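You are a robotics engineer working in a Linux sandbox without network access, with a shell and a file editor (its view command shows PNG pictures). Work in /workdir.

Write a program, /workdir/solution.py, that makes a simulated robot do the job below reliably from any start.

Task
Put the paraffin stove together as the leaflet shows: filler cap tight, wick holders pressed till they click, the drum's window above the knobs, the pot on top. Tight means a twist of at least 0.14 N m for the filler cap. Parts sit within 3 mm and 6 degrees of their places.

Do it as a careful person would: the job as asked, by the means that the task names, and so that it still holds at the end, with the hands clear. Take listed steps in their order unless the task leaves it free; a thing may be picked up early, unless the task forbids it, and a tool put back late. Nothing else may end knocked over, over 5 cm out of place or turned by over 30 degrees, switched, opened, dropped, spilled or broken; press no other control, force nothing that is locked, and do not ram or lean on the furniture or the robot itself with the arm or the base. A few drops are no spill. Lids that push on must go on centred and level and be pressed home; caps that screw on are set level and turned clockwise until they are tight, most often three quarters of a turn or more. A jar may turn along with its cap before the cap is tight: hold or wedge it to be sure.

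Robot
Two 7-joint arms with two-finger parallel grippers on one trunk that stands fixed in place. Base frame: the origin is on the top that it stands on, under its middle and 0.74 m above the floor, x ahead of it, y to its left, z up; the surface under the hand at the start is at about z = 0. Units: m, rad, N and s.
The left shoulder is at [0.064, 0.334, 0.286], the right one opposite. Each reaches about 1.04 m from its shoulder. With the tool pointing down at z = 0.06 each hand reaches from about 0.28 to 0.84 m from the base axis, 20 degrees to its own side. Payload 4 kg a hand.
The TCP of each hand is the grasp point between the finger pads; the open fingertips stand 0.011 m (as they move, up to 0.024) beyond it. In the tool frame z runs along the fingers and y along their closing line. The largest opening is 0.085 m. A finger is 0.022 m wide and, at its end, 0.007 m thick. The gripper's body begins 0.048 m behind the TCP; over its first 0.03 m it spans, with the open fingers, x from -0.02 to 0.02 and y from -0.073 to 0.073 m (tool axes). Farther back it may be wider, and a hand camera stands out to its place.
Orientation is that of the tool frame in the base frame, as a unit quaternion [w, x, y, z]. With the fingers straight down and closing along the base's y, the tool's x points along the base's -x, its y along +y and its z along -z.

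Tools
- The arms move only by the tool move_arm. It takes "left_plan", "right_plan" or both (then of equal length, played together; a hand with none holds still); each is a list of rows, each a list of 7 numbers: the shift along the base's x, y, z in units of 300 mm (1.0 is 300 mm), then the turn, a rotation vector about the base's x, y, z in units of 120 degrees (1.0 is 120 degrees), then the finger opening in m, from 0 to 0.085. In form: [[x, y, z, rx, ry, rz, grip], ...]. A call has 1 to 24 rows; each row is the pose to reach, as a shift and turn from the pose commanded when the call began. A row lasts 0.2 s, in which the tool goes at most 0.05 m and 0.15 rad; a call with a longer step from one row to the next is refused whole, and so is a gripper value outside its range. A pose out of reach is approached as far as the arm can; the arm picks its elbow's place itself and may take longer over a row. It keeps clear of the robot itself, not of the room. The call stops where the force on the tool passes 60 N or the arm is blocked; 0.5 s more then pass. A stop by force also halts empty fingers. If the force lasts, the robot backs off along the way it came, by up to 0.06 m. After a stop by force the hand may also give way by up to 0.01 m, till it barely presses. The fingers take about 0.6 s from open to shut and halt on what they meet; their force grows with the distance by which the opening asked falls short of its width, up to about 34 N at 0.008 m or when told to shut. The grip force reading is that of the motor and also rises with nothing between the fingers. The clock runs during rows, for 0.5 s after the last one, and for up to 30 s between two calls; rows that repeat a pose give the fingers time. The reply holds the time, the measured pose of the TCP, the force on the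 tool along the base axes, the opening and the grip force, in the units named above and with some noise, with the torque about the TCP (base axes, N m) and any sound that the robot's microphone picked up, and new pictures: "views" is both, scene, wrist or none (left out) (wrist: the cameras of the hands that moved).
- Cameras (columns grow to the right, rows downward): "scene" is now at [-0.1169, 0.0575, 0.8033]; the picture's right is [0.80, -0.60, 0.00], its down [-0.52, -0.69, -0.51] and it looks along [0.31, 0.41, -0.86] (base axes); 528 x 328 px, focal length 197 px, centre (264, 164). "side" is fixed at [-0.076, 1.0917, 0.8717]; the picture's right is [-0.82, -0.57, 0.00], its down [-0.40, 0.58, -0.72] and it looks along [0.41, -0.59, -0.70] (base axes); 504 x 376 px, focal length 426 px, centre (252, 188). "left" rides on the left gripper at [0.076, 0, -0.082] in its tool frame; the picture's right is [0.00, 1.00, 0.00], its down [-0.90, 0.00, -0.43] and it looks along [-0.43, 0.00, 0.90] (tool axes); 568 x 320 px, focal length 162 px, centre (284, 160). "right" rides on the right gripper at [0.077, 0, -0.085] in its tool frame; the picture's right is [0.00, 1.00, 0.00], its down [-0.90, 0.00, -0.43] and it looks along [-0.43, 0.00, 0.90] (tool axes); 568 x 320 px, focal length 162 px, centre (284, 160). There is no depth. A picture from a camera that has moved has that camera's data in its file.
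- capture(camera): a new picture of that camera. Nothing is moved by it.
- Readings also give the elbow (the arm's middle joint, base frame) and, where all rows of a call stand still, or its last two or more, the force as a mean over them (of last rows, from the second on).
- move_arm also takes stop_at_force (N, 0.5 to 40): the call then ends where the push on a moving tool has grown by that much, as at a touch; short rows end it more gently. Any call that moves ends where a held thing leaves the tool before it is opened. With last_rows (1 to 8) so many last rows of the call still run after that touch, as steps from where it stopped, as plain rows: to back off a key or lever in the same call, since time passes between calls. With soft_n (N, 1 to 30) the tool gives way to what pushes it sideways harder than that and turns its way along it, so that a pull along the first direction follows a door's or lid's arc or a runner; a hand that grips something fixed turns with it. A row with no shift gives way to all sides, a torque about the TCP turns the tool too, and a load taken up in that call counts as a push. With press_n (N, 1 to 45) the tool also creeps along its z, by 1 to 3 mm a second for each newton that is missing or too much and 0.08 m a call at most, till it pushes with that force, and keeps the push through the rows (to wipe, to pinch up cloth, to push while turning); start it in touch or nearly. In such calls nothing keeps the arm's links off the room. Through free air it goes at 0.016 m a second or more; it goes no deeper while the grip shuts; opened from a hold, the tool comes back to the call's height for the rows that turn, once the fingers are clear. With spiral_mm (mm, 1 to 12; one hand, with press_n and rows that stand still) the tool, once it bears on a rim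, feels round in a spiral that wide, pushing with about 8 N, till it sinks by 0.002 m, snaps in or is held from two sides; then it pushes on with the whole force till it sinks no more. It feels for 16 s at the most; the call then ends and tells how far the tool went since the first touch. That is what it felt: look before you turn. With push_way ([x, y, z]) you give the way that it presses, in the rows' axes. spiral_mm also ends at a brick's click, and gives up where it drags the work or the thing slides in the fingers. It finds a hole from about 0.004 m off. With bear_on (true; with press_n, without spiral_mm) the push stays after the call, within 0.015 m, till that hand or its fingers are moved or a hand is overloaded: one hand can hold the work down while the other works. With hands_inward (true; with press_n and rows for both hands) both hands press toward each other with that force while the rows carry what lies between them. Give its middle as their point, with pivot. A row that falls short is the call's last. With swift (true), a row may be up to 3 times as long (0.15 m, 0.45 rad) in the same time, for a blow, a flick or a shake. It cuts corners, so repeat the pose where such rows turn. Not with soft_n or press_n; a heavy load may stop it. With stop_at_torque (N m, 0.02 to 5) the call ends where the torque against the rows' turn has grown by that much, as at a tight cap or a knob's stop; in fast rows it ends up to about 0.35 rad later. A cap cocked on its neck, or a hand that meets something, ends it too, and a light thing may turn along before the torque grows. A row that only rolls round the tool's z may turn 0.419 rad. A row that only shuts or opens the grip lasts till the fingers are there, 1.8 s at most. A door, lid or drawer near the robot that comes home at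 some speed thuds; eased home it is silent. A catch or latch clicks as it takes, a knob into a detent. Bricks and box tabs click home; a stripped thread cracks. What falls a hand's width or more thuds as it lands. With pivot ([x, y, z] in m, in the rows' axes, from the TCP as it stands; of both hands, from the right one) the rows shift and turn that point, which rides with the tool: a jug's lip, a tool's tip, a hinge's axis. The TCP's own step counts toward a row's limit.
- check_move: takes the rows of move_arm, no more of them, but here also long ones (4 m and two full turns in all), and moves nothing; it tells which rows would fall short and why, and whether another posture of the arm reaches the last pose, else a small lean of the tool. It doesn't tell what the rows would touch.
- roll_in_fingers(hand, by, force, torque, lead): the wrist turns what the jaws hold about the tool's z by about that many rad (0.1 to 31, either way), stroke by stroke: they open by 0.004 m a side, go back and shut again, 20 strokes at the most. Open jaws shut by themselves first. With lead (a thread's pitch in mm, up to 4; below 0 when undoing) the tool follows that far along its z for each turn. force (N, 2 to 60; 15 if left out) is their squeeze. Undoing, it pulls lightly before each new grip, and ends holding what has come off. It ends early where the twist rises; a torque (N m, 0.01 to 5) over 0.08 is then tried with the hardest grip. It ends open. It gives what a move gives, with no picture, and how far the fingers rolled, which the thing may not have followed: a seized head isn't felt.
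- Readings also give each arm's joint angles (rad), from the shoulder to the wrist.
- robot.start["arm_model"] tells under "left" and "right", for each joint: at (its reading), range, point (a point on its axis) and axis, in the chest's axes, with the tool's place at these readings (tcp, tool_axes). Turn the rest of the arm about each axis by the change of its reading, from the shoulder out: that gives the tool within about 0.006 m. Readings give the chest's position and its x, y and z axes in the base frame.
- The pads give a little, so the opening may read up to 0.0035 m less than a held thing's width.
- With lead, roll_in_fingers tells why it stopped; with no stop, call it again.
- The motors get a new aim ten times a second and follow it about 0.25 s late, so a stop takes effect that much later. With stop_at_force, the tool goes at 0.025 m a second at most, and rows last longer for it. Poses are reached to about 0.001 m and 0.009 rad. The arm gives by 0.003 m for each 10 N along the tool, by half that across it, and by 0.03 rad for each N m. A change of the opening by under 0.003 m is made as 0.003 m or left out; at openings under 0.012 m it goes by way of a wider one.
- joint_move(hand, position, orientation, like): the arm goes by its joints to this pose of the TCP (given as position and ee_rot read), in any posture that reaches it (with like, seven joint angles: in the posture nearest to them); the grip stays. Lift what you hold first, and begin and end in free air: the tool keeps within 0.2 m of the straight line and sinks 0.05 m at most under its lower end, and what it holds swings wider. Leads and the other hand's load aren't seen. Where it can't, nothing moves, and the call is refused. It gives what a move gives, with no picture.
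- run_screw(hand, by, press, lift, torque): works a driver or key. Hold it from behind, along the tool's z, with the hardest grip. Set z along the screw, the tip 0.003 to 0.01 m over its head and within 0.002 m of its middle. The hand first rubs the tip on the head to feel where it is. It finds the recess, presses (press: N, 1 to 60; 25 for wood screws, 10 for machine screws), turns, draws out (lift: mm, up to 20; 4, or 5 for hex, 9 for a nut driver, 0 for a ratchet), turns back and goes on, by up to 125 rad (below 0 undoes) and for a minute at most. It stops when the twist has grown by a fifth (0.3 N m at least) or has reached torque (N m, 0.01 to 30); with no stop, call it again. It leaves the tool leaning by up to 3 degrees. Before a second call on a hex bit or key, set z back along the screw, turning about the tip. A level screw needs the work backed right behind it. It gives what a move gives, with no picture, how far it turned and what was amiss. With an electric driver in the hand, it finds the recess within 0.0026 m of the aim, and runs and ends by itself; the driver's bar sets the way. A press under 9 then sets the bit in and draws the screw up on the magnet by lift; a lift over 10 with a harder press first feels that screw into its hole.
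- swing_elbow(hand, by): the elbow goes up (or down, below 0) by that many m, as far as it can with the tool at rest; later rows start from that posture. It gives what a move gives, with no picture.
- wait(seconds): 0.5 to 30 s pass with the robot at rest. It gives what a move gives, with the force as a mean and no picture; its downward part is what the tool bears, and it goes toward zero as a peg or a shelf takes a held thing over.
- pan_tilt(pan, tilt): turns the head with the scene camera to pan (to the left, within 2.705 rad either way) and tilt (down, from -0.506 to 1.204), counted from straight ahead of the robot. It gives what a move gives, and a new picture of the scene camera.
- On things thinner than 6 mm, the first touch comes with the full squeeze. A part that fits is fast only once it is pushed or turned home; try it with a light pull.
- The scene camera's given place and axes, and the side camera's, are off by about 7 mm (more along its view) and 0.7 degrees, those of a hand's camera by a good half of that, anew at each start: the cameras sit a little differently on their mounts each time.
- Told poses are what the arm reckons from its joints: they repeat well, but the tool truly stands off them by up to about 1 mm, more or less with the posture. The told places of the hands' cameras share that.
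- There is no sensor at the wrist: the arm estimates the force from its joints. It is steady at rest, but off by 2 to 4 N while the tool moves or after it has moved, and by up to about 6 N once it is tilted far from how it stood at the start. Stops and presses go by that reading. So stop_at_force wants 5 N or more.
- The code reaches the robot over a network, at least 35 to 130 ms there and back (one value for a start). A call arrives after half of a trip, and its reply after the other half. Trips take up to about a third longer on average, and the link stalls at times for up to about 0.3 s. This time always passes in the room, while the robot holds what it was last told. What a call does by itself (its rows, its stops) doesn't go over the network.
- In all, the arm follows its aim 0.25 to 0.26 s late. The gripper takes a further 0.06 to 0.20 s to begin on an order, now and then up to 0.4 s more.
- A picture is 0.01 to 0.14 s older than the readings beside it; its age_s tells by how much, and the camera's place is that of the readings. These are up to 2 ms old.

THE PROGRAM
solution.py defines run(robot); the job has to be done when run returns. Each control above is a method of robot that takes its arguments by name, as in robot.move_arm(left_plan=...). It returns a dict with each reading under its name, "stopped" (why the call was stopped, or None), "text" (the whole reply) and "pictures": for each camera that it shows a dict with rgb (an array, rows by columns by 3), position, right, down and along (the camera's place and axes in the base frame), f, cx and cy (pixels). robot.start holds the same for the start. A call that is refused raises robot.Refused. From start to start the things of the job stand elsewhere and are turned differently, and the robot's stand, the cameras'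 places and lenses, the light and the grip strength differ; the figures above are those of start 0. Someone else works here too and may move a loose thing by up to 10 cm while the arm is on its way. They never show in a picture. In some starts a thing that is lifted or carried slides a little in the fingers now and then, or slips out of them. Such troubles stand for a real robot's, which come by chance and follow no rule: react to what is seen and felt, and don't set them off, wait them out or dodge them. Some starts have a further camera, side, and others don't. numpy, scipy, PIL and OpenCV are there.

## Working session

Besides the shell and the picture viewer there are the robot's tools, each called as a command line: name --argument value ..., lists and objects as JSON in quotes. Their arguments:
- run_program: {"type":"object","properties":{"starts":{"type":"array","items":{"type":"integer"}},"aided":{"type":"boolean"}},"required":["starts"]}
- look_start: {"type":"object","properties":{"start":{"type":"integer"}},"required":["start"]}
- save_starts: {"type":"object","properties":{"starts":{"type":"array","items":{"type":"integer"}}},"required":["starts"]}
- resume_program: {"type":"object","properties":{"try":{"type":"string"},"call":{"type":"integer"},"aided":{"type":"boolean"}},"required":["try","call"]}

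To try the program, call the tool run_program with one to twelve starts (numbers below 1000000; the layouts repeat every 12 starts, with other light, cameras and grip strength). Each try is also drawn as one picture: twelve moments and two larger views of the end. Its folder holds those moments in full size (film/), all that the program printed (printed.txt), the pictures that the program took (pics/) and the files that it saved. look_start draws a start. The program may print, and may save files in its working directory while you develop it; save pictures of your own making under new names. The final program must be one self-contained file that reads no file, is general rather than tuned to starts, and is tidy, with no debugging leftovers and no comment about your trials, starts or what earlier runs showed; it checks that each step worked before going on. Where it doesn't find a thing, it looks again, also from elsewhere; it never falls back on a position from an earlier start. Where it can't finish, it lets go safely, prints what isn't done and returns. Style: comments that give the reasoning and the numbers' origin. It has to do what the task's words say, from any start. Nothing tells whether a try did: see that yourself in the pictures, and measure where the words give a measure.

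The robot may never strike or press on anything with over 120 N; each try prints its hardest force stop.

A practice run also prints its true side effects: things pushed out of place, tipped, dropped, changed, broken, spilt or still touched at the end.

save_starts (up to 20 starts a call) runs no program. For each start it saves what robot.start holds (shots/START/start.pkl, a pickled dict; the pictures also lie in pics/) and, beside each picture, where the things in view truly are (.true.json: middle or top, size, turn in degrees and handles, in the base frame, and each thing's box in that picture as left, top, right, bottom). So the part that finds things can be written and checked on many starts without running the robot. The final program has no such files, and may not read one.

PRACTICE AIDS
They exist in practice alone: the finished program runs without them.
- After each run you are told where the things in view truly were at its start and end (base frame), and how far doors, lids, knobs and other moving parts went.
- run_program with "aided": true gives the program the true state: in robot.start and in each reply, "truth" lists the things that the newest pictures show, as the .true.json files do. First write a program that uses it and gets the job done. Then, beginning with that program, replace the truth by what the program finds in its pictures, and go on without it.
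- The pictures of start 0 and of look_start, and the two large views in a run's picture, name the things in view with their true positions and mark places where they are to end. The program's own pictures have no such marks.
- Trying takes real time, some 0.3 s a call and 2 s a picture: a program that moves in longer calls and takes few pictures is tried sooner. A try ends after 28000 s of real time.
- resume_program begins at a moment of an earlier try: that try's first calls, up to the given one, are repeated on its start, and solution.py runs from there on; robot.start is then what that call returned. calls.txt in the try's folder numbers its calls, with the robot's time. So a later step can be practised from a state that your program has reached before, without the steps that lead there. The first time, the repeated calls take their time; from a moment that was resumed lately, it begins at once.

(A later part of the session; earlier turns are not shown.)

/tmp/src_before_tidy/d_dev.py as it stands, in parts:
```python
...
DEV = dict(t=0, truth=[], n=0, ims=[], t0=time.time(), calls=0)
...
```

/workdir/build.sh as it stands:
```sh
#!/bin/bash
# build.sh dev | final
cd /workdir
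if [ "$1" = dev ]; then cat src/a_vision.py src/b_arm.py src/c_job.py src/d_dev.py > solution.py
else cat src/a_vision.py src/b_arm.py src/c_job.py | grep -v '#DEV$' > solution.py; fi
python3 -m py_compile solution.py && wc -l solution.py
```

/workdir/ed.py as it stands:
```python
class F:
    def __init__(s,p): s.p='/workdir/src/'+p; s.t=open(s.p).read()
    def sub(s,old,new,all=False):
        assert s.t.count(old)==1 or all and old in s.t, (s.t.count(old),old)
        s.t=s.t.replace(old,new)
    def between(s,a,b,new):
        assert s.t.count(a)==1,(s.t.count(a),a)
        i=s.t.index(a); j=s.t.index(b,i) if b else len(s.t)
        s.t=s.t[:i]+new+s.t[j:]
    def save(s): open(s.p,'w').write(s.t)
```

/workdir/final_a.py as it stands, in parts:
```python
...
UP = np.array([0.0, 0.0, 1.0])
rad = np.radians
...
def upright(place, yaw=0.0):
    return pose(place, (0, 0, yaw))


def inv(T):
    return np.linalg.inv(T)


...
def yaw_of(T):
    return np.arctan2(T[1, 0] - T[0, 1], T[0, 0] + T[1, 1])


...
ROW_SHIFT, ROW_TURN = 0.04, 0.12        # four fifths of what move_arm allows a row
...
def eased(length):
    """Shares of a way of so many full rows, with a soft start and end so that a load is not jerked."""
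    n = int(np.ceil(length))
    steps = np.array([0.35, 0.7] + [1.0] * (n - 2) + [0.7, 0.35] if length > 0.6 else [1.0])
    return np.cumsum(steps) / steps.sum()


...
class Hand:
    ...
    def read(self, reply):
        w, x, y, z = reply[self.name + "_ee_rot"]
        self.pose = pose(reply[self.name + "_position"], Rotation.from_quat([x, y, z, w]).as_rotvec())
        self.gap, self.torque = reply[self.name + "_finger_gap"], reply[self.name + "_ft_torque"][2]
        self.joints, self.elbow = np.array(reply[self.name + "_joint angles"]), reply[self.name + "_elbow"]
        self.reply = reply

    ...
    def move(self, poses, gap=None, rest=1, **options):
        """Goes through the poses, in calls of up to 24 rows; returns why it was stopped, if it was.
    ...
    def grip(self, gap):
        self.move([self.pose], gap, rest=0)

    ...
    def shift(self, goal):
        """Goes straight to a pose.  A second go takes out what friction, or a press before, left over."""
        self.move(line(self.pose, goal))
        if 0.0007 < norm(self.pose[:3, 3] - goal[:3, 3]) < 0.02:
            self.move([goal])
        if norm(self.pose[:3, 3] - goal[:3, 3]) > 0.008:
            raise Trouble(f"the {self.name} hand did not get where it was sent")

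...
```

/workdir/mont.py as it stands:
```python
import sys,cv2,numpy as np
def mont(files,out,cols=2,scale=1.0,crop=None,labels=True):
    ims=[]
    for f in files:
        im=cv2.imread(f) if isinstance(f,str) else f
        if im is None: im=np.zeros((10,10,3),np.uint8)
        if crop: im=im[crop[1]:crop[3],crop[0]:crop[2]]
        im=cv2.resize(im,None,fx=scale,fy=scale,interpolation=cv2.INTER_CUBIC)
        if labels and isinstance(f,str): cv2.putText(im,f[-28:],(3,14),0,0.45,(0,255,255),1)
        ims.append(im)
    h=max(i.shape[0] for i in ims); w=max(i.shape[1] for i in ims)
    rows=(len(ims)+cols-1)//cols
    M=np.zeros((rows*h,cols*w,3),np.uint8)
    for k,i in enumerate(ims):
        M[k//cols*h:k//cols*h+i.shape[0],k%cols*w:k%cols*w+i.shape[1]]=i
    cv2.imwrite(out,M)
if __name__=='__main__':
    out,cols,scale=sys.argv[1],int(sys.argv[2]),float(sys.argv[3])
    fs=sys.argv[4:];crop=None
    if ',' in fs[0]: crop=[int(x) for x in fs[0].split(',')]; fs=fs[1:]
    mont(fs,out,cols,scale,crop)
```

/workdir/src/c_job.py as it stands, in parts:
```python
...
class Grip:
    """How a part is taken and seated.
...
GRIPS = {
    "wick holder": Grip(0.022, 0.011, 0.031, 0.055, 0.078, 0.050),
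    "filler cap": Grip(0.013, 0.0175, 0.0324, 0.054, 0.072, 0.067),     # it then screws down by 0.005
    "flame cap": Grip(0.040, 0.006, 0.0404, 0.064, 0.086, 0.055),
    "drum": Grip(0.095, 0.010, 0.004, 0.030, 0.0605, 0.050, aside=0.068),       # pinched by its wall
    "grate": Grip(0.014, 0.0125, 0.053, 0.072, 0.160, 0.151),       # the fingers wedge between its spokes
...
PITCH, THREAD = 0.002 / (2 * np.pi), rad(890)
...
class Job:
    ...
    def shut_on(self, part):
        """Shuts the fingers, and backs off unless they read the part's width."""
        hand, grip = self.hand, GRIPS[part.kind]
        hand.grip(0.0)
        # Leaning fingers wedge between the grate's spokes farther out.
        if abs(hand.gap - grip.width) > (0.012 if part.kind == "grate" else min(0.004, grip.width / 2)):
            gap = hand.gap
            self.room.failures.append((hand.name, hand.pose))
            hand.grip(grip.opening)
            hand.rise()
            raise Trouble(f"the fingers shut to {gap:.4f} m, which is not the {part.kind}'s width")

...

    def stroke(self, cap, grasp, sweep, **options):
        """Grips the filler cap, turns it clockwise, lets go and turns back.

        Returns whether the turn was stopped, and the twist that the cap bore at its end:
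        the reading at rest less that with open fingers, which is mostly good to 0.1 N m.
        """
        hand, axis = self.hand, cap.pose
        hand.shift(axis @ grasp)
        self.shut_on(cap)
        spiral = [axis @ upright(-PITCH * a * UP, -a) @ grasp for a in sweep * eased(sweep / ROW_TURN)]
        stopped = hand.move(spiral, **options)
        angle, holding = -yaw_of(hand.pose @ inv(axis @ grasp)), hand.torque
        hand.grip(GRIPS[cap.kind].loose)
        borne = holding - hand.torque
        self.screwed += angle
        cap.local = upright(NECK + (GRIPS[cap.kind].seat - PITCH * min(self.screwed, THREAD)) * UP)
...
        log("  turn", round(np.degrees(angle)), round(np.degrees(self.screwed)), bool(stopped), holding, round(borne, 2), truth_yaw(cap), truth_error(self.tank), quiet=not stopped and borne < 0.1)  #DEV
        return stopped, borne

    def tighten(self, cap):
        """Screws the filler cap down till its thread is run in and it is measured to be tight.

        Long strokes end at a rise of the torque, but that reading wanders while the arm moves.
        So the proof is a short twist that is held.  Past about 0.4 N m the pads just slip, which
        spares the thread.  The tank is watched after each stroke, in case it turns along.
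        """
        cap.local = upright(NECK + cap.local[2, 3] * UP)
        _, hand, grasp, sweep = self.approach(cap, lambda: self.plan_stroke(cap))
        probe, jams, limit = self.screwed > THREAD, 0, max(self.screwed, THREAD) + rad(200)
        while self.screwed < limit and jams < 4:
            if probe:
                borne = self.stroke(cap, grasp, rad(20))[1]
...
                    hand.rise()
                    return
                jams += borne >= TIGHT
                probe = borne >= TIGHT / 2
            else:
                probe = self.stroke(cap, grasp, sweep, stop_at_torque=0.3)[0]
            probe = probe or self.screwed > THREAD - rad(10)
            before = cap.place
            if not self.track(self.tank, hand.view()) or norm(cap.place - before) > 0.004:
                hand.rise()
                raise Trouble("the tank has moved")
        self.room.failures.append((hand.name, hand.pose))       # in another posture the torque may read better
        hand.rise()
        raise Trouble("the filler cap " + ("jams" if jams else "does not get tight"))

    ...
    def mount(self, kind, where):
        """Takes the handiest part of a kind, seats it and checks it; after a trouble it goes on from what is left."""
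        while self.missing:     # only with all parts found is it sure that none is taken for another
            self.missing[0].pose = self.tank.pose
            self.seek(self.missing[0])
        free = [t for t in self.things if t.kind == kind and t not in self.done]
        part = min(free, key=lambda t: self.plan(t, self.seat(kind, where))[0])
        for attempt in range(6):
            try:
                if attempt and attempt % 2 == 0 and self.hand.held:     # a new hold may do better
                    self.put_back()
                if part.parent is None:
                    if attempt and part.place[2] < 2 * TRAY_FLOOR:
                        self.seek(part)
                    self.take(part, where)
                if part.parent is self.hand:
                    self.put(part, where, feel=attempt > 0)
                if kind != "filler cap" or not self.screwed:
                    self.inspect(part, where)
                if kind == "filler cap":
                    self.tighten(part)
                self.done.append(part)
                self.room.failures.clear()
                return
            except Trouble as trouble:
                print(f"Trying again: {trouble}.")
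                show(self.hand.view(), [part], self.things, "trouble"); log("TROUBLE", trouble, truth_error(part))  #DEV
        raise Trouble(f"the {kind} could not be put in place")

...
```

```bash
cd /workdir && md5sum solution.py final_a.py; ls runs/024_start63; cat runs/024_start63/printed.txt; head -3 runs/024_start63/calls.txt | cut -c1-300; wc -l runs/024_start63/calls.txt; sed -n 255,325p runs/024_start63/calls.txt | cut -c1-170
```

```text
912f1edb4267f6a3226b17f403281724  solution.py
912f1edb4267f6a3226b17f403281724  final_a.py
calls.txt
film
film.png
pics
printed.txt
solution.py
Trying again: the drum slipped out of the fingers.
Trying again: the drum slipped out of the fingers.
The stove is together.
1 5.6 s move_arm
2 10.3 s move_arm
3 11.8 s swing_elbow
356 runs/024_start63/calls.txt
255 479.7 s capture
256 485.8 s move_arm
257 487.9 s move_arm
258 488.1 s check_move
259 488.2 s capture
260 489.9 s move_arm
261 490.1 s capture
262 493.0 s move_arm
263 493.2 s capture
264 494.5 s move_arm
265 496.1 s move_arm
266 498.7 s move_arm
267 498.8 s capture
268 502.4 s move_arm
269 502.6 s capture
270 510.4 s move_arm
271 510.6 s capture
272 516.8 s move_arm
273 518.9 s move_arm
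274 519.0 s check_move
275 519.2 s capture
276 521.0 s move_arm
277 521.1 s capture
278 524.2 s move_arm
279 524.3 s capture
280 525.7 s move_arm
281 527.5 s move_arm
282 529.1 s move_arm
283 531.7 s move_arm
284 532.0 s capture
285 535.6 s move_arm
286 535.8 s capture
287 542.4 s move_arm
288 543.3 s swing_elbow
289 543.5 s capture
290 545.8 s swing_elbow
291 550.7 s move_arm
292 552.7 s move_arm
293 552.9 s check_move
294 553.0 s capture
295 554.8 s move_arm
296 554.9 s capture
297 557.9 s move_arm
298 558.1 s capture
299 559.9 s move_arm
300 561.7 s move_arm
301 566.1 s move_arm
302 566.2 s capture
303 566.5 s check_move
304 570.8 s move_arm
305 571.9 s move_arm
306 572.9 s move_arm
307 573.1 s capture
308 575.4 s move_arm
309 576.6 s move_arm
310 578.3 s move_arm
311 583.2 s move_arm
312 584.9 s move_arm
313 585.0 s capture
314 585.3 s capture
315 591.5 s move_arm
316 591.6 s check_move
317 591.7 s capture
318 593.5 s move_arm
319 594.5 s move_arm
320 594.7 s capture
321 597.7 s move_arm
322 597.9 s capture
323 599.7 s move_arm
324 601.5 s move_arm
325 605.3 s move_arm
```

View /workdir/runs/024_start63/film.png

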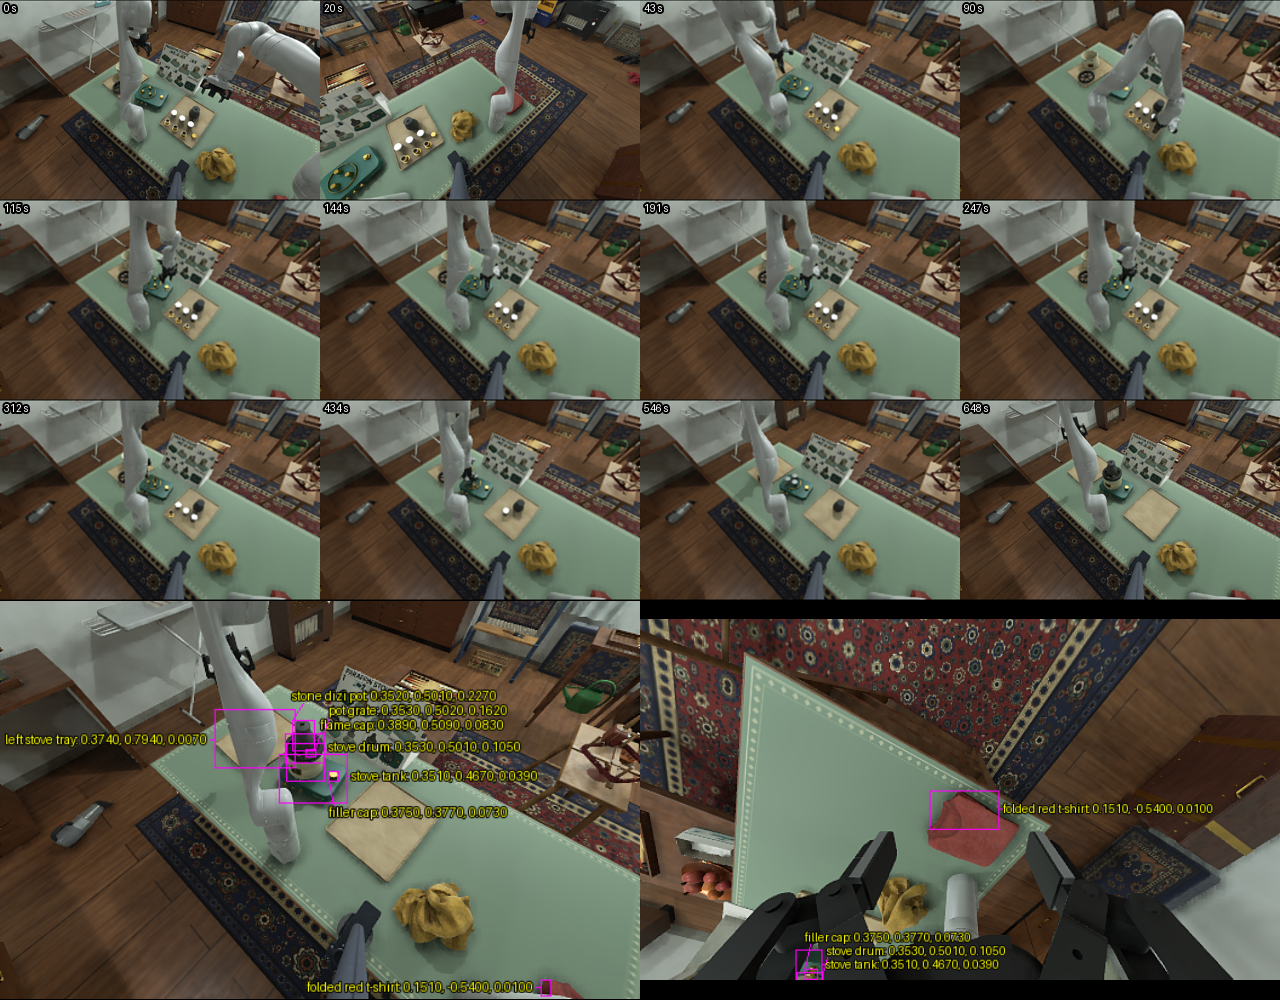

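```bash
cd /workdir && cat > solution.py <<'E'
def run(robot):
    print(robot.start["text"][:900])
    for t in robot.start.get("truth") or []:
        if "drum" in t["name"]: print(t)
    r = robot.capture(camera="left")
    for t in r.get("truth") or []:
        if "drum" in t["name"]: print(t)
    robot.capture(camera="scene")
E
python3 mont.py v/a.png 2 1 runs/024_start63/pics/263_left.png runs/024_start63/pics/267_left.png runs/024_start63/pics/279_left.png runs/024_start63/pics/284_left.png 2>&1 | tail -1; ls runs/024_start63/pics | grep -E "^2[6-9].*png" | tr '\n' ' '
```

```text
[ WARN:0@0.031] global loadsave.cpp:275 findDecoder imread_('runs/024_start63/pics/284_left.png'): can't open/read file: check file path/integrity
263_left.png 268_left.png 271_left.png 273_left.png 275_left.png 279_left.png 285_left.png 289_left.png 294_left.png 299_left.png 
```

resume_program --try "024_start63" --call 265 --aided true

```text
start 63: the program ran to its end; ended at 496 s after 2 calls; force stops 0; side effects: none; picture: runs/025_start63/film.png
truly, at the start (base frame, m): stove tank middle [0.351, 0.467, 0.039], turned -80.0 degrees; flame cap middle [0.318, 0.224, 0.034], turned -94.0 degrees; flame cap middle [0.314, 0.154, 0.034], turned -94.0 degrees; flame cap middle [0.309, 0.085, 0.034], turned -94.0 degrees; stove drum middle [0.427, 0.841, 0.061], turned -45.0 degrees; pot grate middle [0.28, 0.751, 0.017], turned -95.0 degrees; stone dizi pot middle [0.411, 0.106, 0.06], turned -94.0 degrees; wick holder middle [0.243, 0.229, 0.024], turned -94.0 degrees; wick holder middle [0.239, 0.159, 0.024], turned -94.0 degrees; wick holder middle [0.234, 0.089, 0.024], turned -94.0 degrees; filler cap middle [0.266, 0.03, 0.017], turned -94.0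 degrees; right stove tray middle [0.367, 0.128, 0.007], turned -94.0 degrees; stove leaflet middle [0.679, 0.406, 0.133], turned -92.0 degrees; left stove tray middle [0.374, 0.794, 0.007], turned -95.0 degrees; yellow t-shirt middle [0.201, -0.159, 0.033], its own corners (two of the hem, then the upper outer ends) [[0.137, -0.154, 0.001], [0.175, -0.164, 0.001], [0.226, -0.252, 0.001], [0.151, -0.08, 0.001]], the middle of its top edge [0.298, -0.175, 0.002], 22% lying open
truly, at the end (base frame, m): stove tank middle [0.351, 0.467, 0.039], turned -80.0 degrees; flame cap middle [0.328, 0.53, 0.083], turned -33.0 degrees; flame cap middle [0.34, 0.466, 0.083], turned -33.0 degrees; flame cap middle [0.389, 0.509, 0.083], turned -23.0 degrees; stove drum middle [0.425, 0.837, 0.061], turned -47.0 degrees; pot grate middle [0.28, 0.751, 0.017], turned -95.0 degrees; stone dizi pot middle [0.411, 0.106, 0.06], turned -94.0 degrees; wick holder middle [0.34, 0.466, 0.068], turned 180.0 degrees; wick holder middle [0.389, 0.508, 0.068], turned -43.0 degrees; wick holder middle [0.328, 0.529, 0.068], turned 7.0 degrees; filler cap middle [0.375, 0.377, 0.073], turned 142.0 degrees; left stove tray middle [0.374, 0.794, 0.007], turned -95.0 degrees; folded red t-shirt middle [0.151, -0.54, 0.01], turned -91.0 degrees; stove leaflet middle [0.679, 0.406, 0.133], turned -92.0 degrees
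time: 496.1
left_position: [0.4822, 0.8022, 0.1772]
left_ee_rot: [0.002, 0.888, 0.459, 0.003]
left_contact_force: [-0.9, -0.4, 0.4]
left_ft_torque: [-0.09, -0.28, 0.05]
left_finger_gap: 0.0
left_finger_force: 25.2
left_joint angles: [-0.829, 0.881, 0.045, 0.904, -0.04, 1.354, -0.089]
left_elbow: [0.2761, 0.5731, 0.5532]
right_position: [0.2894, -0.7236, 0.3596]
right_ee_rot: [-0.002, 0.866, -0.501, -0.001]
right_contact_force: [1.6, 2.9, -0.6]
right_ft_torque: [-0.74, 0.22, -0.11]
right_finger_gap: 0.0851
right_finger_force: 0.0
right_joint angles: [-0.604, 0.382, 0.695, 1.285, -0.244, 1.56, 0.216]
right_elbow: [0.1881, -0.4269, 0.675]
left joints allow a turn about the tool's z of: [3.491, -3.316]
chest position: [0.0, -0.0002, 0.2859]
chest axes: [[1.0, 0.0, 0.0], [0.0, 1.0, 0.0], [0.0, 0.0, 1.0]]
head pan, tilt: [0.7, 0.998]
stopped in row 6 (left hand): the held thing left the tool; 
{'name': 'stove drum', 'centre': [0.425, 0.837, 0.061], 'size': [0.14, 0.14, 0.11], 'yaw': -47.0, 'tilt': 0, 'foot_top_z': [0.006, 0.116]}
{'name': 'stove drum', 'centre': [0.425, 0.837, 0.061], 'size': [0.14, 0.14, 0.11], 'yaw': -47.0, 'tilt': 0, 'foot_top_z': [0.006, 0.116]}
```

resume_program --try "024_start63" --call 282 --aided true

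```text
start 63: the program ran to its end; ended at 532 s after 2 calls; force stops 0; side effects: stove drum is still touched; picture: runs/026_start63/film.png
truly, at the start (base frame, m): stove tank middle [0.351, 0.467, 0.039], turned -80.0 degrees; flame cap middle [0.318, 0.224, 0.034], turned -94.0 degrees; flame cap middle [0.314, 0.154, 0.034], turned -94.0 degrees; flame cap middle [0.309, 0.085, 0.034], turned -94.0 degrees; stove drum middle [0.427, 0.841, 0.061], turned -45.0 degrees; pot grate middle [0.28, 0.751, 0.017], turned -95.0 degrees; stone dizi pot middle [0.411, 0.106, 0.06], turned -94.0 degrees; wick holder middle [0.243, 0.229, 0.024], turned -94.0 degrees; wick holder middle [0.239, 0.159, 0.024], turned -94.0 degrees; wick holder middle [0.234, 0.089, 0.024], turned -94.0 degrees; filler cap middle [0.266, 0.03, 0.017], turned -94.0 degrees; right stove tray middle [0.367, 0.128, 0.007], turned -94.0 degrees; stove leaflet middle [0.679, 0.406, 0.133], turned -92.0 degrees; left stove tray middle [0.374, 0.794, 0.007], turned -95.0 degrees; yellow t-shirt middle [0.201, -0.159, 0.033], its own corners (two of the hem, then the upper outer ends) [[0.137, -0.154, 0.001], [0.175, -0.164, 0.001], [0.226, -0.252, 0.001], [0.151, -0.08, 0.001]], the middle of its top edge [0.298, -0.175, 0.002], 22% lying open
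truly, at the end (base frame, m): stove tank middle [0.351, 0.467, 0.039], turned -80.0 degrees; flame cap middle [0.328, 0.53, 0.083], turned -33.0 degrees; flame cap middle [0.34, 0.466, 0.083], turned -33.0 degrees; flame cap middle [0.389, 0.509, 0.083], turned -23.0 degrees; stove drum middle [0.354, 0.502, 0.193], turned -79.0 degrees; pot grate middle [0.28, 0.751, 0.017], turned -95.0 degrees; stone dizi pot middle [0.411, 0.106, 0.06], turned -94.0 degrees; filler cap middle [0.375, 0.377, 0.073], turned 142.0 degrees; stove leaflet middle [0.679, 0.406, 0.133], turned -92.0 degrees; right stove tray middle [0.367, 0.128, 0.007], turned -94.0 degrees; folded red t-shirt middle [0.151, -0.54, 0.01], turned -91.0 degrees; left stove tray middle [0.374, 0.794, 0.007], turned -95.0 degrees
time: 531.7
left_position: [0.3775, 0.4379, 0.2443]
left_ee_rot: [-0.002, 0.984, 0.179, -0.002]
left_contact_force: [-1.0, 1.1, -0.6]
left_ft_torque: [-0.37, -0.31, 0.13]
left_finger_gap: 0.0025
left_finger_force: 28.8
left_joint angles: [-0.464, 0.147, -0.157, 1.918, 0.031, 1.082, -0.066]
left_elbow: [0.1121, 0.3621, 0.7022]
right_position: [0.2895, -0.7236, 0.3596]
right_ee_rot: [-0.002, 0.866, -0.501, -0.001]
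right_contact_force: [1.7, 2.7, -0.5]
right_ft_torque: [-0.72, 0.23, -0.1]
right_finger_gap: 0.0851
right_finger_force: 0.0
right_joint angles: [-0.604, 0.382, 0.695, 1.285, -0.243, 1.56, 0.216]
right_elbow: [0.1881, -0.4269, 0.675]
left joints allow a turn about the tool's z of: [4.363, -2.967]
chest position: [0.0, -0.0002, 0.2859]
chest axes: [[1.0, 0.0, 0.0], [0.0, 1.0, 0.0], [0.0, 0.0, 1.0]]
head pan, tilt: [0.7, 0.998]
{'name': 'stove drum', 'centre': [0.353, 0.501, 0.192], 'size': [0.14, 0.14, 0.11], 'yaw': -78.0, 'tilt': 0, 'foot_top_z': [0.137, 0.248]}
{'name': 'stove drum', 'centre': [0.353, 0.502, 0.192], 'size': [0.14, 0.14, 0.11], 'yaw': -79.0, 'tilt': 0, 'foot_top_z': [0.137, 0.248]}
```

```bash
cd /workdir && cp final_a.py solution.py && python3 - <<'E'
import glob,re,numpy as np
allg=[]
for d in sorted(glob.glob('runs/02[0-3]_start*')):
    try: T=open(d+'/replies.txt').read()
    except: continue
    g=[(float(a),float(b)) for a,b in re.findall(r'finger_gap: (\S+)\n\w+_finger_force: (\S+)',T) if float(a)<0.012]
    if g: print(d[5:], 'F %.0f'%max(b for a,b in g), sorted({round(1000*a,1) for a,b in g}))
E
ls runs/024_start63/pics | grep png | sed -n '/^26[0-9]/,/^31/p' | tr '\n' ' '; grep -c "the held thing left" runs/0*/replies.txt | grep -v ":0"
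```

```text
020_start11 F 26 [1.6, 3.2]
020_start12 F 22 [3.9]
020_start15 F 37 [2.4]
020_start16 F 33 [4.8]
020_start4 F 33 [3.6, 4.8]
021_start13 F 37 [2.9]
021_start14 F 33 [3.5]
021_start17 F 35 [2.8]
021_start18 F 37 [4.0]
021_start20 F 40 [3.9]
021_start21 F 27 [2.4]
021_start28 F 27 [4.4, 4.8]
021_start7 F 37 [4.0]
022_start19 F 38 [3.5]
022_start22 F 27 [4.2]
022_start23 F 35 [3.2]
022_start26 F 33 [3.7]
022_start34 F 38 [3.6]
022_start35 F 28 [3.2]
022_start38 F 39 [3.7]
022_start40 F 30 [4.7]
023_start41 F 21 [2.7]
023_start42 F 32 [4.0]
023_start43 F 41 [3.7]
023_start44 F 30 [3.9]
023_start45 F 36 [2.4]
023_start46 F 34 [3.7, 4.0]
023_start47 F 28 [3.2]
023_start48 F 21 [3.6, 4.0]
023_start49 F 22 [2.4, 2.7]
023_start50 F 26 [3.6]
023_start51 F 27 [2.5]
023_start52 F 30 [4.9]
263_left.png 268_left.png 271_left.png 273_left.png 275_left.png 279_left.png 285_left.png 289_left.png 294_left.png 299_left.png 301_left.png 303_left.png 307_left.png 309_left.png 311_left.png runs/020_start11/replies.txt:1
runs/020_start15/replies.txt:1
```

```bash
cd /workdir && python3 - <<'E'
import glob,re,numpy as np
for d in sorted(glob.glob('runs/02[0-3]_start*')):
    try: T=open(d+'/replies.txt').read()
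    except: continue
    out=[]
    for h in ('left','right'):
        g=np.array([(float(a),float(b)) for a,b in re.findall(h+r'_finger_gap: (\S+)\n\w+_finger_force: (\S+)',T)])
        m=lambda lo,hi,f=15: (lambda x: round(1000*np.median(x),1) if len(x) else None)(g[(g[:,0]>lo)&(g[:,0]<hi)&(g[:,1]>=f),0])
        if m(-1,0.012): out.append((h[0],'drum',m(-1,0.012),'flame',m(.037,.044),'open0',round(1000*g[0,0],1)))
    if out: print(d[5:],*[' '.join(map(str,o)) for o in out])
E
grep -B22 -A3 "the held thing left" runs/020_start11/replies.txt | grep -E "==|left_finger|stopped"; grep -B22 -A3 "the held thing left" runs/020_start15/replies.txt | grep -E "==|left_finger|stopped"
```

```text
020_start11 l drum 3.2 flame 40.8 open0 85.2
020_start12 l drum 3.9 flame 40.2 open0 85.0
020_start15 l drum 2.4 flame 40.4 open0 85.3
020_start16 r drum 4.8 flame 40.7 open0 85.3
020_start4 r drum 4.8 flame 40.8 open0 85.2
021_start13 l drum 2.9 flame 40.7 open0 85.3
021_start14 l drum 3.5 flame 40.6 open0 85.1
021_start17 l drum 2.8 flame 40.4 open0 85.2
021_start18 l drum 4.0 flame 40.3 open0 85.1
021_start20 l drum 3.9 flame 40.5 open0 85.1
021_start21 l drum 2.4 flame 39.9 open0 85.2
021_start28 r drum 4.4 flame 40.8 open0 85.2
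021_start7 l drum 4.0 flame 40.0 open0 85.1
022_start19 l drum 3.5 flame 40.0 open0 85.3
022_start22 l drum 4.2 flame 40.3 open0 85.1
022_start23 l drum 3.2 flame 40.7 open0 85.3
022_start26 l drum 3.7 flame 40.7 open0 85.1
022_start34 l drum 3.6 flame 40.5 open0 85.1
022_start35 l drum 3.2 flame 40.3 open0 85.1
022_start38 l drum 3.7 flame 40.9 open0 85.3
022_start40 r drum 4.7 flame 40.9 open0 85.3
023_start41 l drum 2.7 flame 40.7 open0 85.1
023_start42 l drum 4.0 flame 40.8 open0 85.1
023_start43 l drum 3.7 flame 40.7 open0 85.1
023_start44 l drum 3.9 flame 40.5 open0 85.1
023_start45 l drum 2.4 flame 40.0 open0 85.3
023_start46 l drum 3.7 flame 40.3 open0 85.3
023_start47 l drum 3.2 flame 40.4 open0 85.2
023_start48 l drum 4.0 flame 40.0 open0 85.1
023_start49 l drum 2.4 flame 40.1 open0 85.3
023_start50 l drum 3.6 flame 40.9 open0 85.1
023_start51 l drum 2.5 flame 40.7 open0 85.3
023_start52 r drum 4.9 flame 40.9 open0 85.1
== c78 move_arm {}
left_finger_gap: 0.0016
left_finger_force: 2.9
stopped in row 6 (left hand): the held thing left the tool; the commanded pose is now the measured one
== c79 capture {'camera': 'left'}
== c80 move_arm {}
== c324 move_arm {}
left_finger_gap: 0.0172
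left_finger_force: 3.3
stopped in row 6 (left hand): the held thing left the tool; the commanded pose is now the measured one
== c325 capture {'camera': 'left'}
== c326 move_arm {}
```

```bash
cd /workdir && awk '{printf "%s:%s:%s ", $1,$2,substr($4,1,1)} NR>=200{exit}' runs/024_start55/calls.txt | cut -d' ' -f50-200; cat > solution.py <<'E'
import numpy as np
def run(robot):
    s = robot.start
    cap = lambda r: [(t["centre"], t["yaw"]) for t in r.get("truth") or [] if "filler" in t["name"] or "tank" in t["name"]]
    r = robot.wait(seconds=0.5)
    h = "left" if r["left_position"][2] < 0.2 else "right"
    print(h, r[h + "_position"], r[h + "_ee_rot"], r[h + "_finger_gap"], r[h + "_joint angles"])
    c = cap(robot.capture(camera=h)); print(c)
    axis = min((np.array(x[0]) for x in c), key=lambda p: -p[2])
    def mv(angles, g):
        global_r = robot.move_arm(**{h + "_plan": [[0, 0, 0, 0, 0, a / 120, g] for a in angles]}, pivot=((axis - state[0][h + "_position"]) * [1, 1, 0]).tolist())
        state[0] = global_r
        return global_r[h + "_ft_torque"][2]
    state = [r]
    for rep in range(2):
        out = [("open", mv([0, 0], 0.048)), ("shut", mv([0], 0.0))]
        out += [mv([-2], 0.0) for _ in range(10)]
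        out += [("wait", robot.wait(seconds=2)[h + "_ft_torque"][2]), "F", state[0][h + "_finger_force"], state[0][h + "_finger_gap"], ("open", mv([0], 0.048))]
        print(out, cap(robot.capture(camera=h)))
        mv([5, 10, 15, 20, 20], 0.048)
E
```

```text
50:106.2:c 51:108.0:m 52:109.0:m 53:110.6:m 54:110.6:c 55:115.1:m 56:116.5:s 57:116.6:c 58:116.7:c 59:118.3:m 60:118.4:c 61:121.3:m 62:121.4:c 63:122.5:m 64:124.1:m 65:128.9:m 66:130.3:m 67:135.1:m 68:135.2:c 69:136.3:m 70:137.5:m 71:142.7:m 72:143.7:m 73:148.5:m 74:148.6:c 75:149.6:m 76:150.6:m 77:155.4:m 78:156.4:m 79:161.2:m 80:161.2:c 81:162.3:m 82:163.3:m 83:164.3:m 84:169.1:m 85:170.1:m 86:174.8:m 87:174.9:c 88:176.0:m 89:177.0:m 90:182.6:m 91:183.8:m 92:188.6:m 93:188.7:c 94:189.7:m 95:190.9:m 96:196.1:m 97:197.1:m 98:201.9:m 99:202.0:c 100:203.0:m 101:204.0:m 102:205.7:m 103:210.5:m 104:211.7:m 105:216.5:m 106:216.5:c 107:217.6:m 108:219.1:m 109:223.3:m 110:224.3:m 111:227.7:m 112:227.7:c 113:228.8:m 114:229.8:m 115:231.3:m 116:233.1:m 117:234.0:m 118:235.8:m 119:235.9:c 120:237.0:m 121:238.5:m 122:240.3:m 123:241.5:m 124:243.2:m 125:243.3:c 126:244.4:m 127:246.1:m 128:247.9:m 129:248.9:m 130:250.8:m 131:250.8:c 132:251.9:m 133:253.6:m 134:255.4:m 135:257.0:m 136:258.8:m 137:258.9:c 138:260.0:m 139:261.2:m 140:262.9:m 141:263.9:m 142:265.7:m 143:265.8:c 144:266.9:m 145:268.6:m 146:270.4:m 147:271.5:m 148:273.3:m 149:273.4:c 150:274.5:m 151:275.5:m 152:277.2:m 153:278.4:m 154:280.2:m 155:280.3:c 156:281.4:m 157:282.6:m 158:284.4:m 159:285.4:m 160:287.1:m 161:287.2:c 162:288.3:m 163:289.3:m 164:291.1:m 165:292.9:m 166:293.9:m 167:295.7:m 168:295.8:c 169:297.5:m 170:300.4:m 171:300.4:c 172:300.5:c 173:302.2:m 174:302.2:c 175:305.1:m 176:305.2:c 177:306.3:m 178:307.5:m 179:309.3:m 180:310.2:m 181:312.0:m 182:313.6:m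 183:321.5:m 184:321.6:c 185:321.7:c 186:328.4:m 187:329.8:s 188:330.8:m 189:336.4:m 190:336.5:c 191:344.1:m 192:344.2:c 193:350.2:m 194:351.6:s 195:351.7:c 196:358.0:m 197:360.3:s 198:360.4:c 199:363.3:m 200:363.4:c
```

resume_program --try "024_start55" --call 138 --aided true

```text
start 55: the program ran to its end; ended at 292 s after 34 calls; force stops 0; side effects: none; picture: runs/027_start55/film.png
truly, at the start (base frame, m): stove tank middle [0.242, 0.008, 0.039], turned -63.0 degrees; flame cap middle [0.269, -0.23, 0.034], turned -94.0 degrees; flame cap middle [0.264, -0.299, 0.034], turned -94.0 degrees; flame cap middle [0.259, -0.369, 0.034], turned -94.0 degrees; stove drum middle [0.35, 0.409, 0.061], turned -36.0 degrees; pot grate middle [0.221, 0.295, 0.017], turned -86.0 degrees; stone dizi pot middle [0.361, -0.348, 0.06], turned -94.0 degrees; wick holder middle [0.194, -0.225, 0.024], turned -94.0 degrees; wick holder middle [0.189, -0.294, 0.024], turned -94.0 degrees; wick holder middle [0.184, -0.364, 0.024], turned -94.0 degrees; filler cap middle [0.215, -0.424, 0.017], turned -94.0 degrees; stove leaflet middle [0.624, -0.072, 0.133], turned -90.0 degrees; right stove tray middle [0.317, -0.327, 0.007], turned -94.0 degrees
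truly, at the end (base frame, m): stove tank middle [0.242, 0.008, 0.039], turned -63.0 degrees; flame cap middle [0.269, -0.23, 0.034], turned -94.0 degrees; flame cap middle [0.264, -0.299, 0.034], turned -94.0 degrees; flame cap middle [0.259, -0.369, 0.034], turned -94.0 degrees; stove drum middle [0.35, 0.409, 0.061], turned -36.0 degrees; pot grate middle [0.221, 0.295, 0.017], turned -86.0 degrees; stone dizi pot middle [0.361, -0.348, 0.06], turned -94.0 degrees; wick holder middle [0.194, -0.225, 0.024], turned -94.0 degrees; wick holder middle [0.189, -0.294, 0.024], turned -94.0 degrees; wick holder middle [0.184, -0.364, 0.024], turned -94.0 degrees; filler cap middle [0.291, -0.071, 0.073], turned -177.0 degrees; right stove tray middle [0.317, -0.327, 0.007], turned -94.0 degrees; stove leaflet middle [0.624, -0.072, 0.133], turned -90.0 degrees; left stove tray middle [0.307, 0.353, 0.007], turned -86.0 degrees
right [0.2912, -0.0711, 0.092] [0.0, 0.592, 0.806, -0.003] 0.0484 [0.675, 0.454, -0.215, 2.126, 0.173, 0.583, 0.859]
[([0.242, 0.008, 0.039], -63.0), ([0.291, -0.071, 0.073], -177.0)]
[('open', -0.15), ('shut', -0.12), 0.12, 0.21, 0.36, 0.33, 0.25, 0.33, 0.25, 0.24, 0.17, 0.06, ('wait', 0.01), 'F', 29.8, 0.0328, ('open', -0.07)] [([0.242, 0.008, 0.039], -63.0), ([0.291, -0.071, 0.073], -177.0)]
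[('open', -0.01), ('shut', 0.0), 0.21, 0.33, 0.34, 0.42, 0.35, 0.25, 0.26, 0.17, 0.08, -0.04, ('wait', -0.08), 'F', 29.4, 0.0328, ('open', -0.15)] [([0.242, 0.008, 0.039], -63.0), ([0.291, -0.071, 0.073], -177.0)]
```

```bash
cd /workdir
cat > t_e.py <<'E'
from ed import F
f=F('c_job.py')
f.sub('"drum": Grip(0.095, 0.010, 0.004,','"drum": Grip(0.095, 0.010, 0.003,')
f.sub('''        if abs(hand.gap - grip.width) > (0.012 if part.kind == "grate" else min(0.004, grip.width / 2)):
''','''        if hand.gap < grip.width / 2 or abs(hand.gap - grip.width) > (0.012 if part.kind == "grate" else 0.004):
''')
f.between('''    def stroke(self, cap, grasp, sweep''','''        self.screwed += angle''','''    def stroke(self, cap, grasp, sweep, steps=1, **options):
        """Grips the filler cap, turns it clockwise in so many steps, lets go and turns back.

        Returns whether the turn was stopped, and the most twist that the cap bore at rest.  The
        reading drifts by about 0.1 N m, so the higher of two with open fingers is taken off.
        """
        hand, axis, step = self.hand, cap.pose, sweep / steps
        hand.shift(axis @ grasp)
        idle, readings = hand.torque, []
        self.shut_on(cap)
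        for k in range(steps):
            angles = step * (k + eased(step / ROW_TURN))
            stopped = hand.move([axis @ upright(-PITCH * a * UP, -a) @ grasp for a in angles], **options)
            readings.append(hand.torque)
        angle = -yaw_of(hand.pose @ inv(axis @ grasp))
        hand.grip(GRIPS[cap.kind].loose)
        borne = max(readings) - max(idle, hand.torque)
        holding = (idle, readings, hand.torque)  #DEV
''')
f.sub('''        So the proof is a short twist that is held.  Past about 0.4 N m the pads just slip, which
        spares the thread.  The tank is watched after each stroke, in case it turns along.
''','''        So the proof is a short twist that is held.  Past about 0.4 N m the pads just slip, which
        spares the thread; as they slip the twist comes and goes, so it is read every 4 degrees.
        The tank is watched after each stroke, in case it turns along.
''')
f.sub("borne = self.stroke(cap, grasp, rad(20))[1]","borne = self.stroke(cap, grasp, rad(20), steps=5)[1]")
f.sub("for attempt in range(6):","for attempt in range(8):")
f.save()
E
python3 t_e.py && ./build.sh dev && sed -n '/def stroke/,/# ---.* the whole/p' src/c_job.py
```

```text
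1815 solution.py
    def stroke(self, cap, grasp, sweep, steps=1, **options):
        """Grips the filler cap, turns it clockwise in so many steps, lets go and turns back.

        Returns whether the turn was stopped, and the most twist that the cap bore at rest.  The
        reading drifts by about 0.1 N m, so the higher of two with open fingers is taken off.
        """
        hand, axis, step = self.hand, cap.pose, sweep / steps
        hand.shift(axis @ grasp)
        idle, readings = hand.torque, []
        self.shut_on(cap)
        for k in range(steps):
            angles = step * (k + eased(step / ROW_TURN))
            stopped = hand.move([axis @ upright(-PITCH * a * UP, -a) @ grasp for a in angles], **options)
            readings.append(hand.torque)
        angle = -yaw_of(hand.pose @ inv(axis @ grasp))
        hand.grip(GRIPS[cap.kind].loose)
        borne = max(readings) - max(idle, hand.torque)
        holding = (idle, readings, hand.torque)  #DEV
        self.screwed += angle
        cap.local = upright(NECK + (GRIPS[cap.kind].seat - PITCH * min(self.screwed, THREAD)) * UP)
        hand.move([axis @ upright((0, 0, 0), -a) @ grasp for a in angle * (1 - eased(angle / ROW_TURN))])
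        log("  turn", round(np.degrees(angle)), round(np.degrees(self.screwed)), bool(stopped), holding, round(borne, 2), truth_yaw(cap), truth_error(self.tank), quiet=not stopped and borne < 0.1)  #DEV
        return stopped, borne

    def tighten(self, cap):
        """Screws the filler cap down till its thread is run in and it is measured to be tight.

        Long strokes end at a rise of the torque, but that reading wanders while the arm moves.
        So the proof is a short twist that is held.  Past about 0.4 N m the pads just slip, which
        spares the thread; as they slip the twist comes and goes, so it is read every 4 degrees.
        The tank is watched after each stroke, in case it turns along.
        """
        cap.local = upright(NECK + cap.local[2, 3] * UP)
        _, hand, grasp, sweep = self.approach(cap, lambda: self.plan_stroke(cap))
        probe, jams, limit = self.screwed > THREAD, 0, max(self.screwed, THREAD) + rad(200)
        while self.screwed < limit and jams < 4:
            if probe:
                borne = self.stroke(cap, grasp, rad(20), steps=5)[1]
                if borne >= TIGHT and self.screwed > THREAD + rad(10):
                    hand.rise()
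                    return
                jams += borne >= TIGHT
                probe = borne >= TIGHT / 2
            else:
                probe = self.stroke(cap, grasp, sweep, stop_at_torque=0.3)[0]
            probe = probe or self.screwed > THREAD - rad(10)
            before = cap.place
            if not self.track(self.tank, hand.view()) or norm(cap.place - before) > 0.004:
                hand.rise()
                raise Trouble("the tank has moved")
        self.room.failures.append((hand.name, hand.pose))       # in another posture the torque may read better
        hand.rise()
        raise Trouble("the filler cap " + ("jams" if jams else "does not get tight"))

    # ------------------------------------------------ the whole
```

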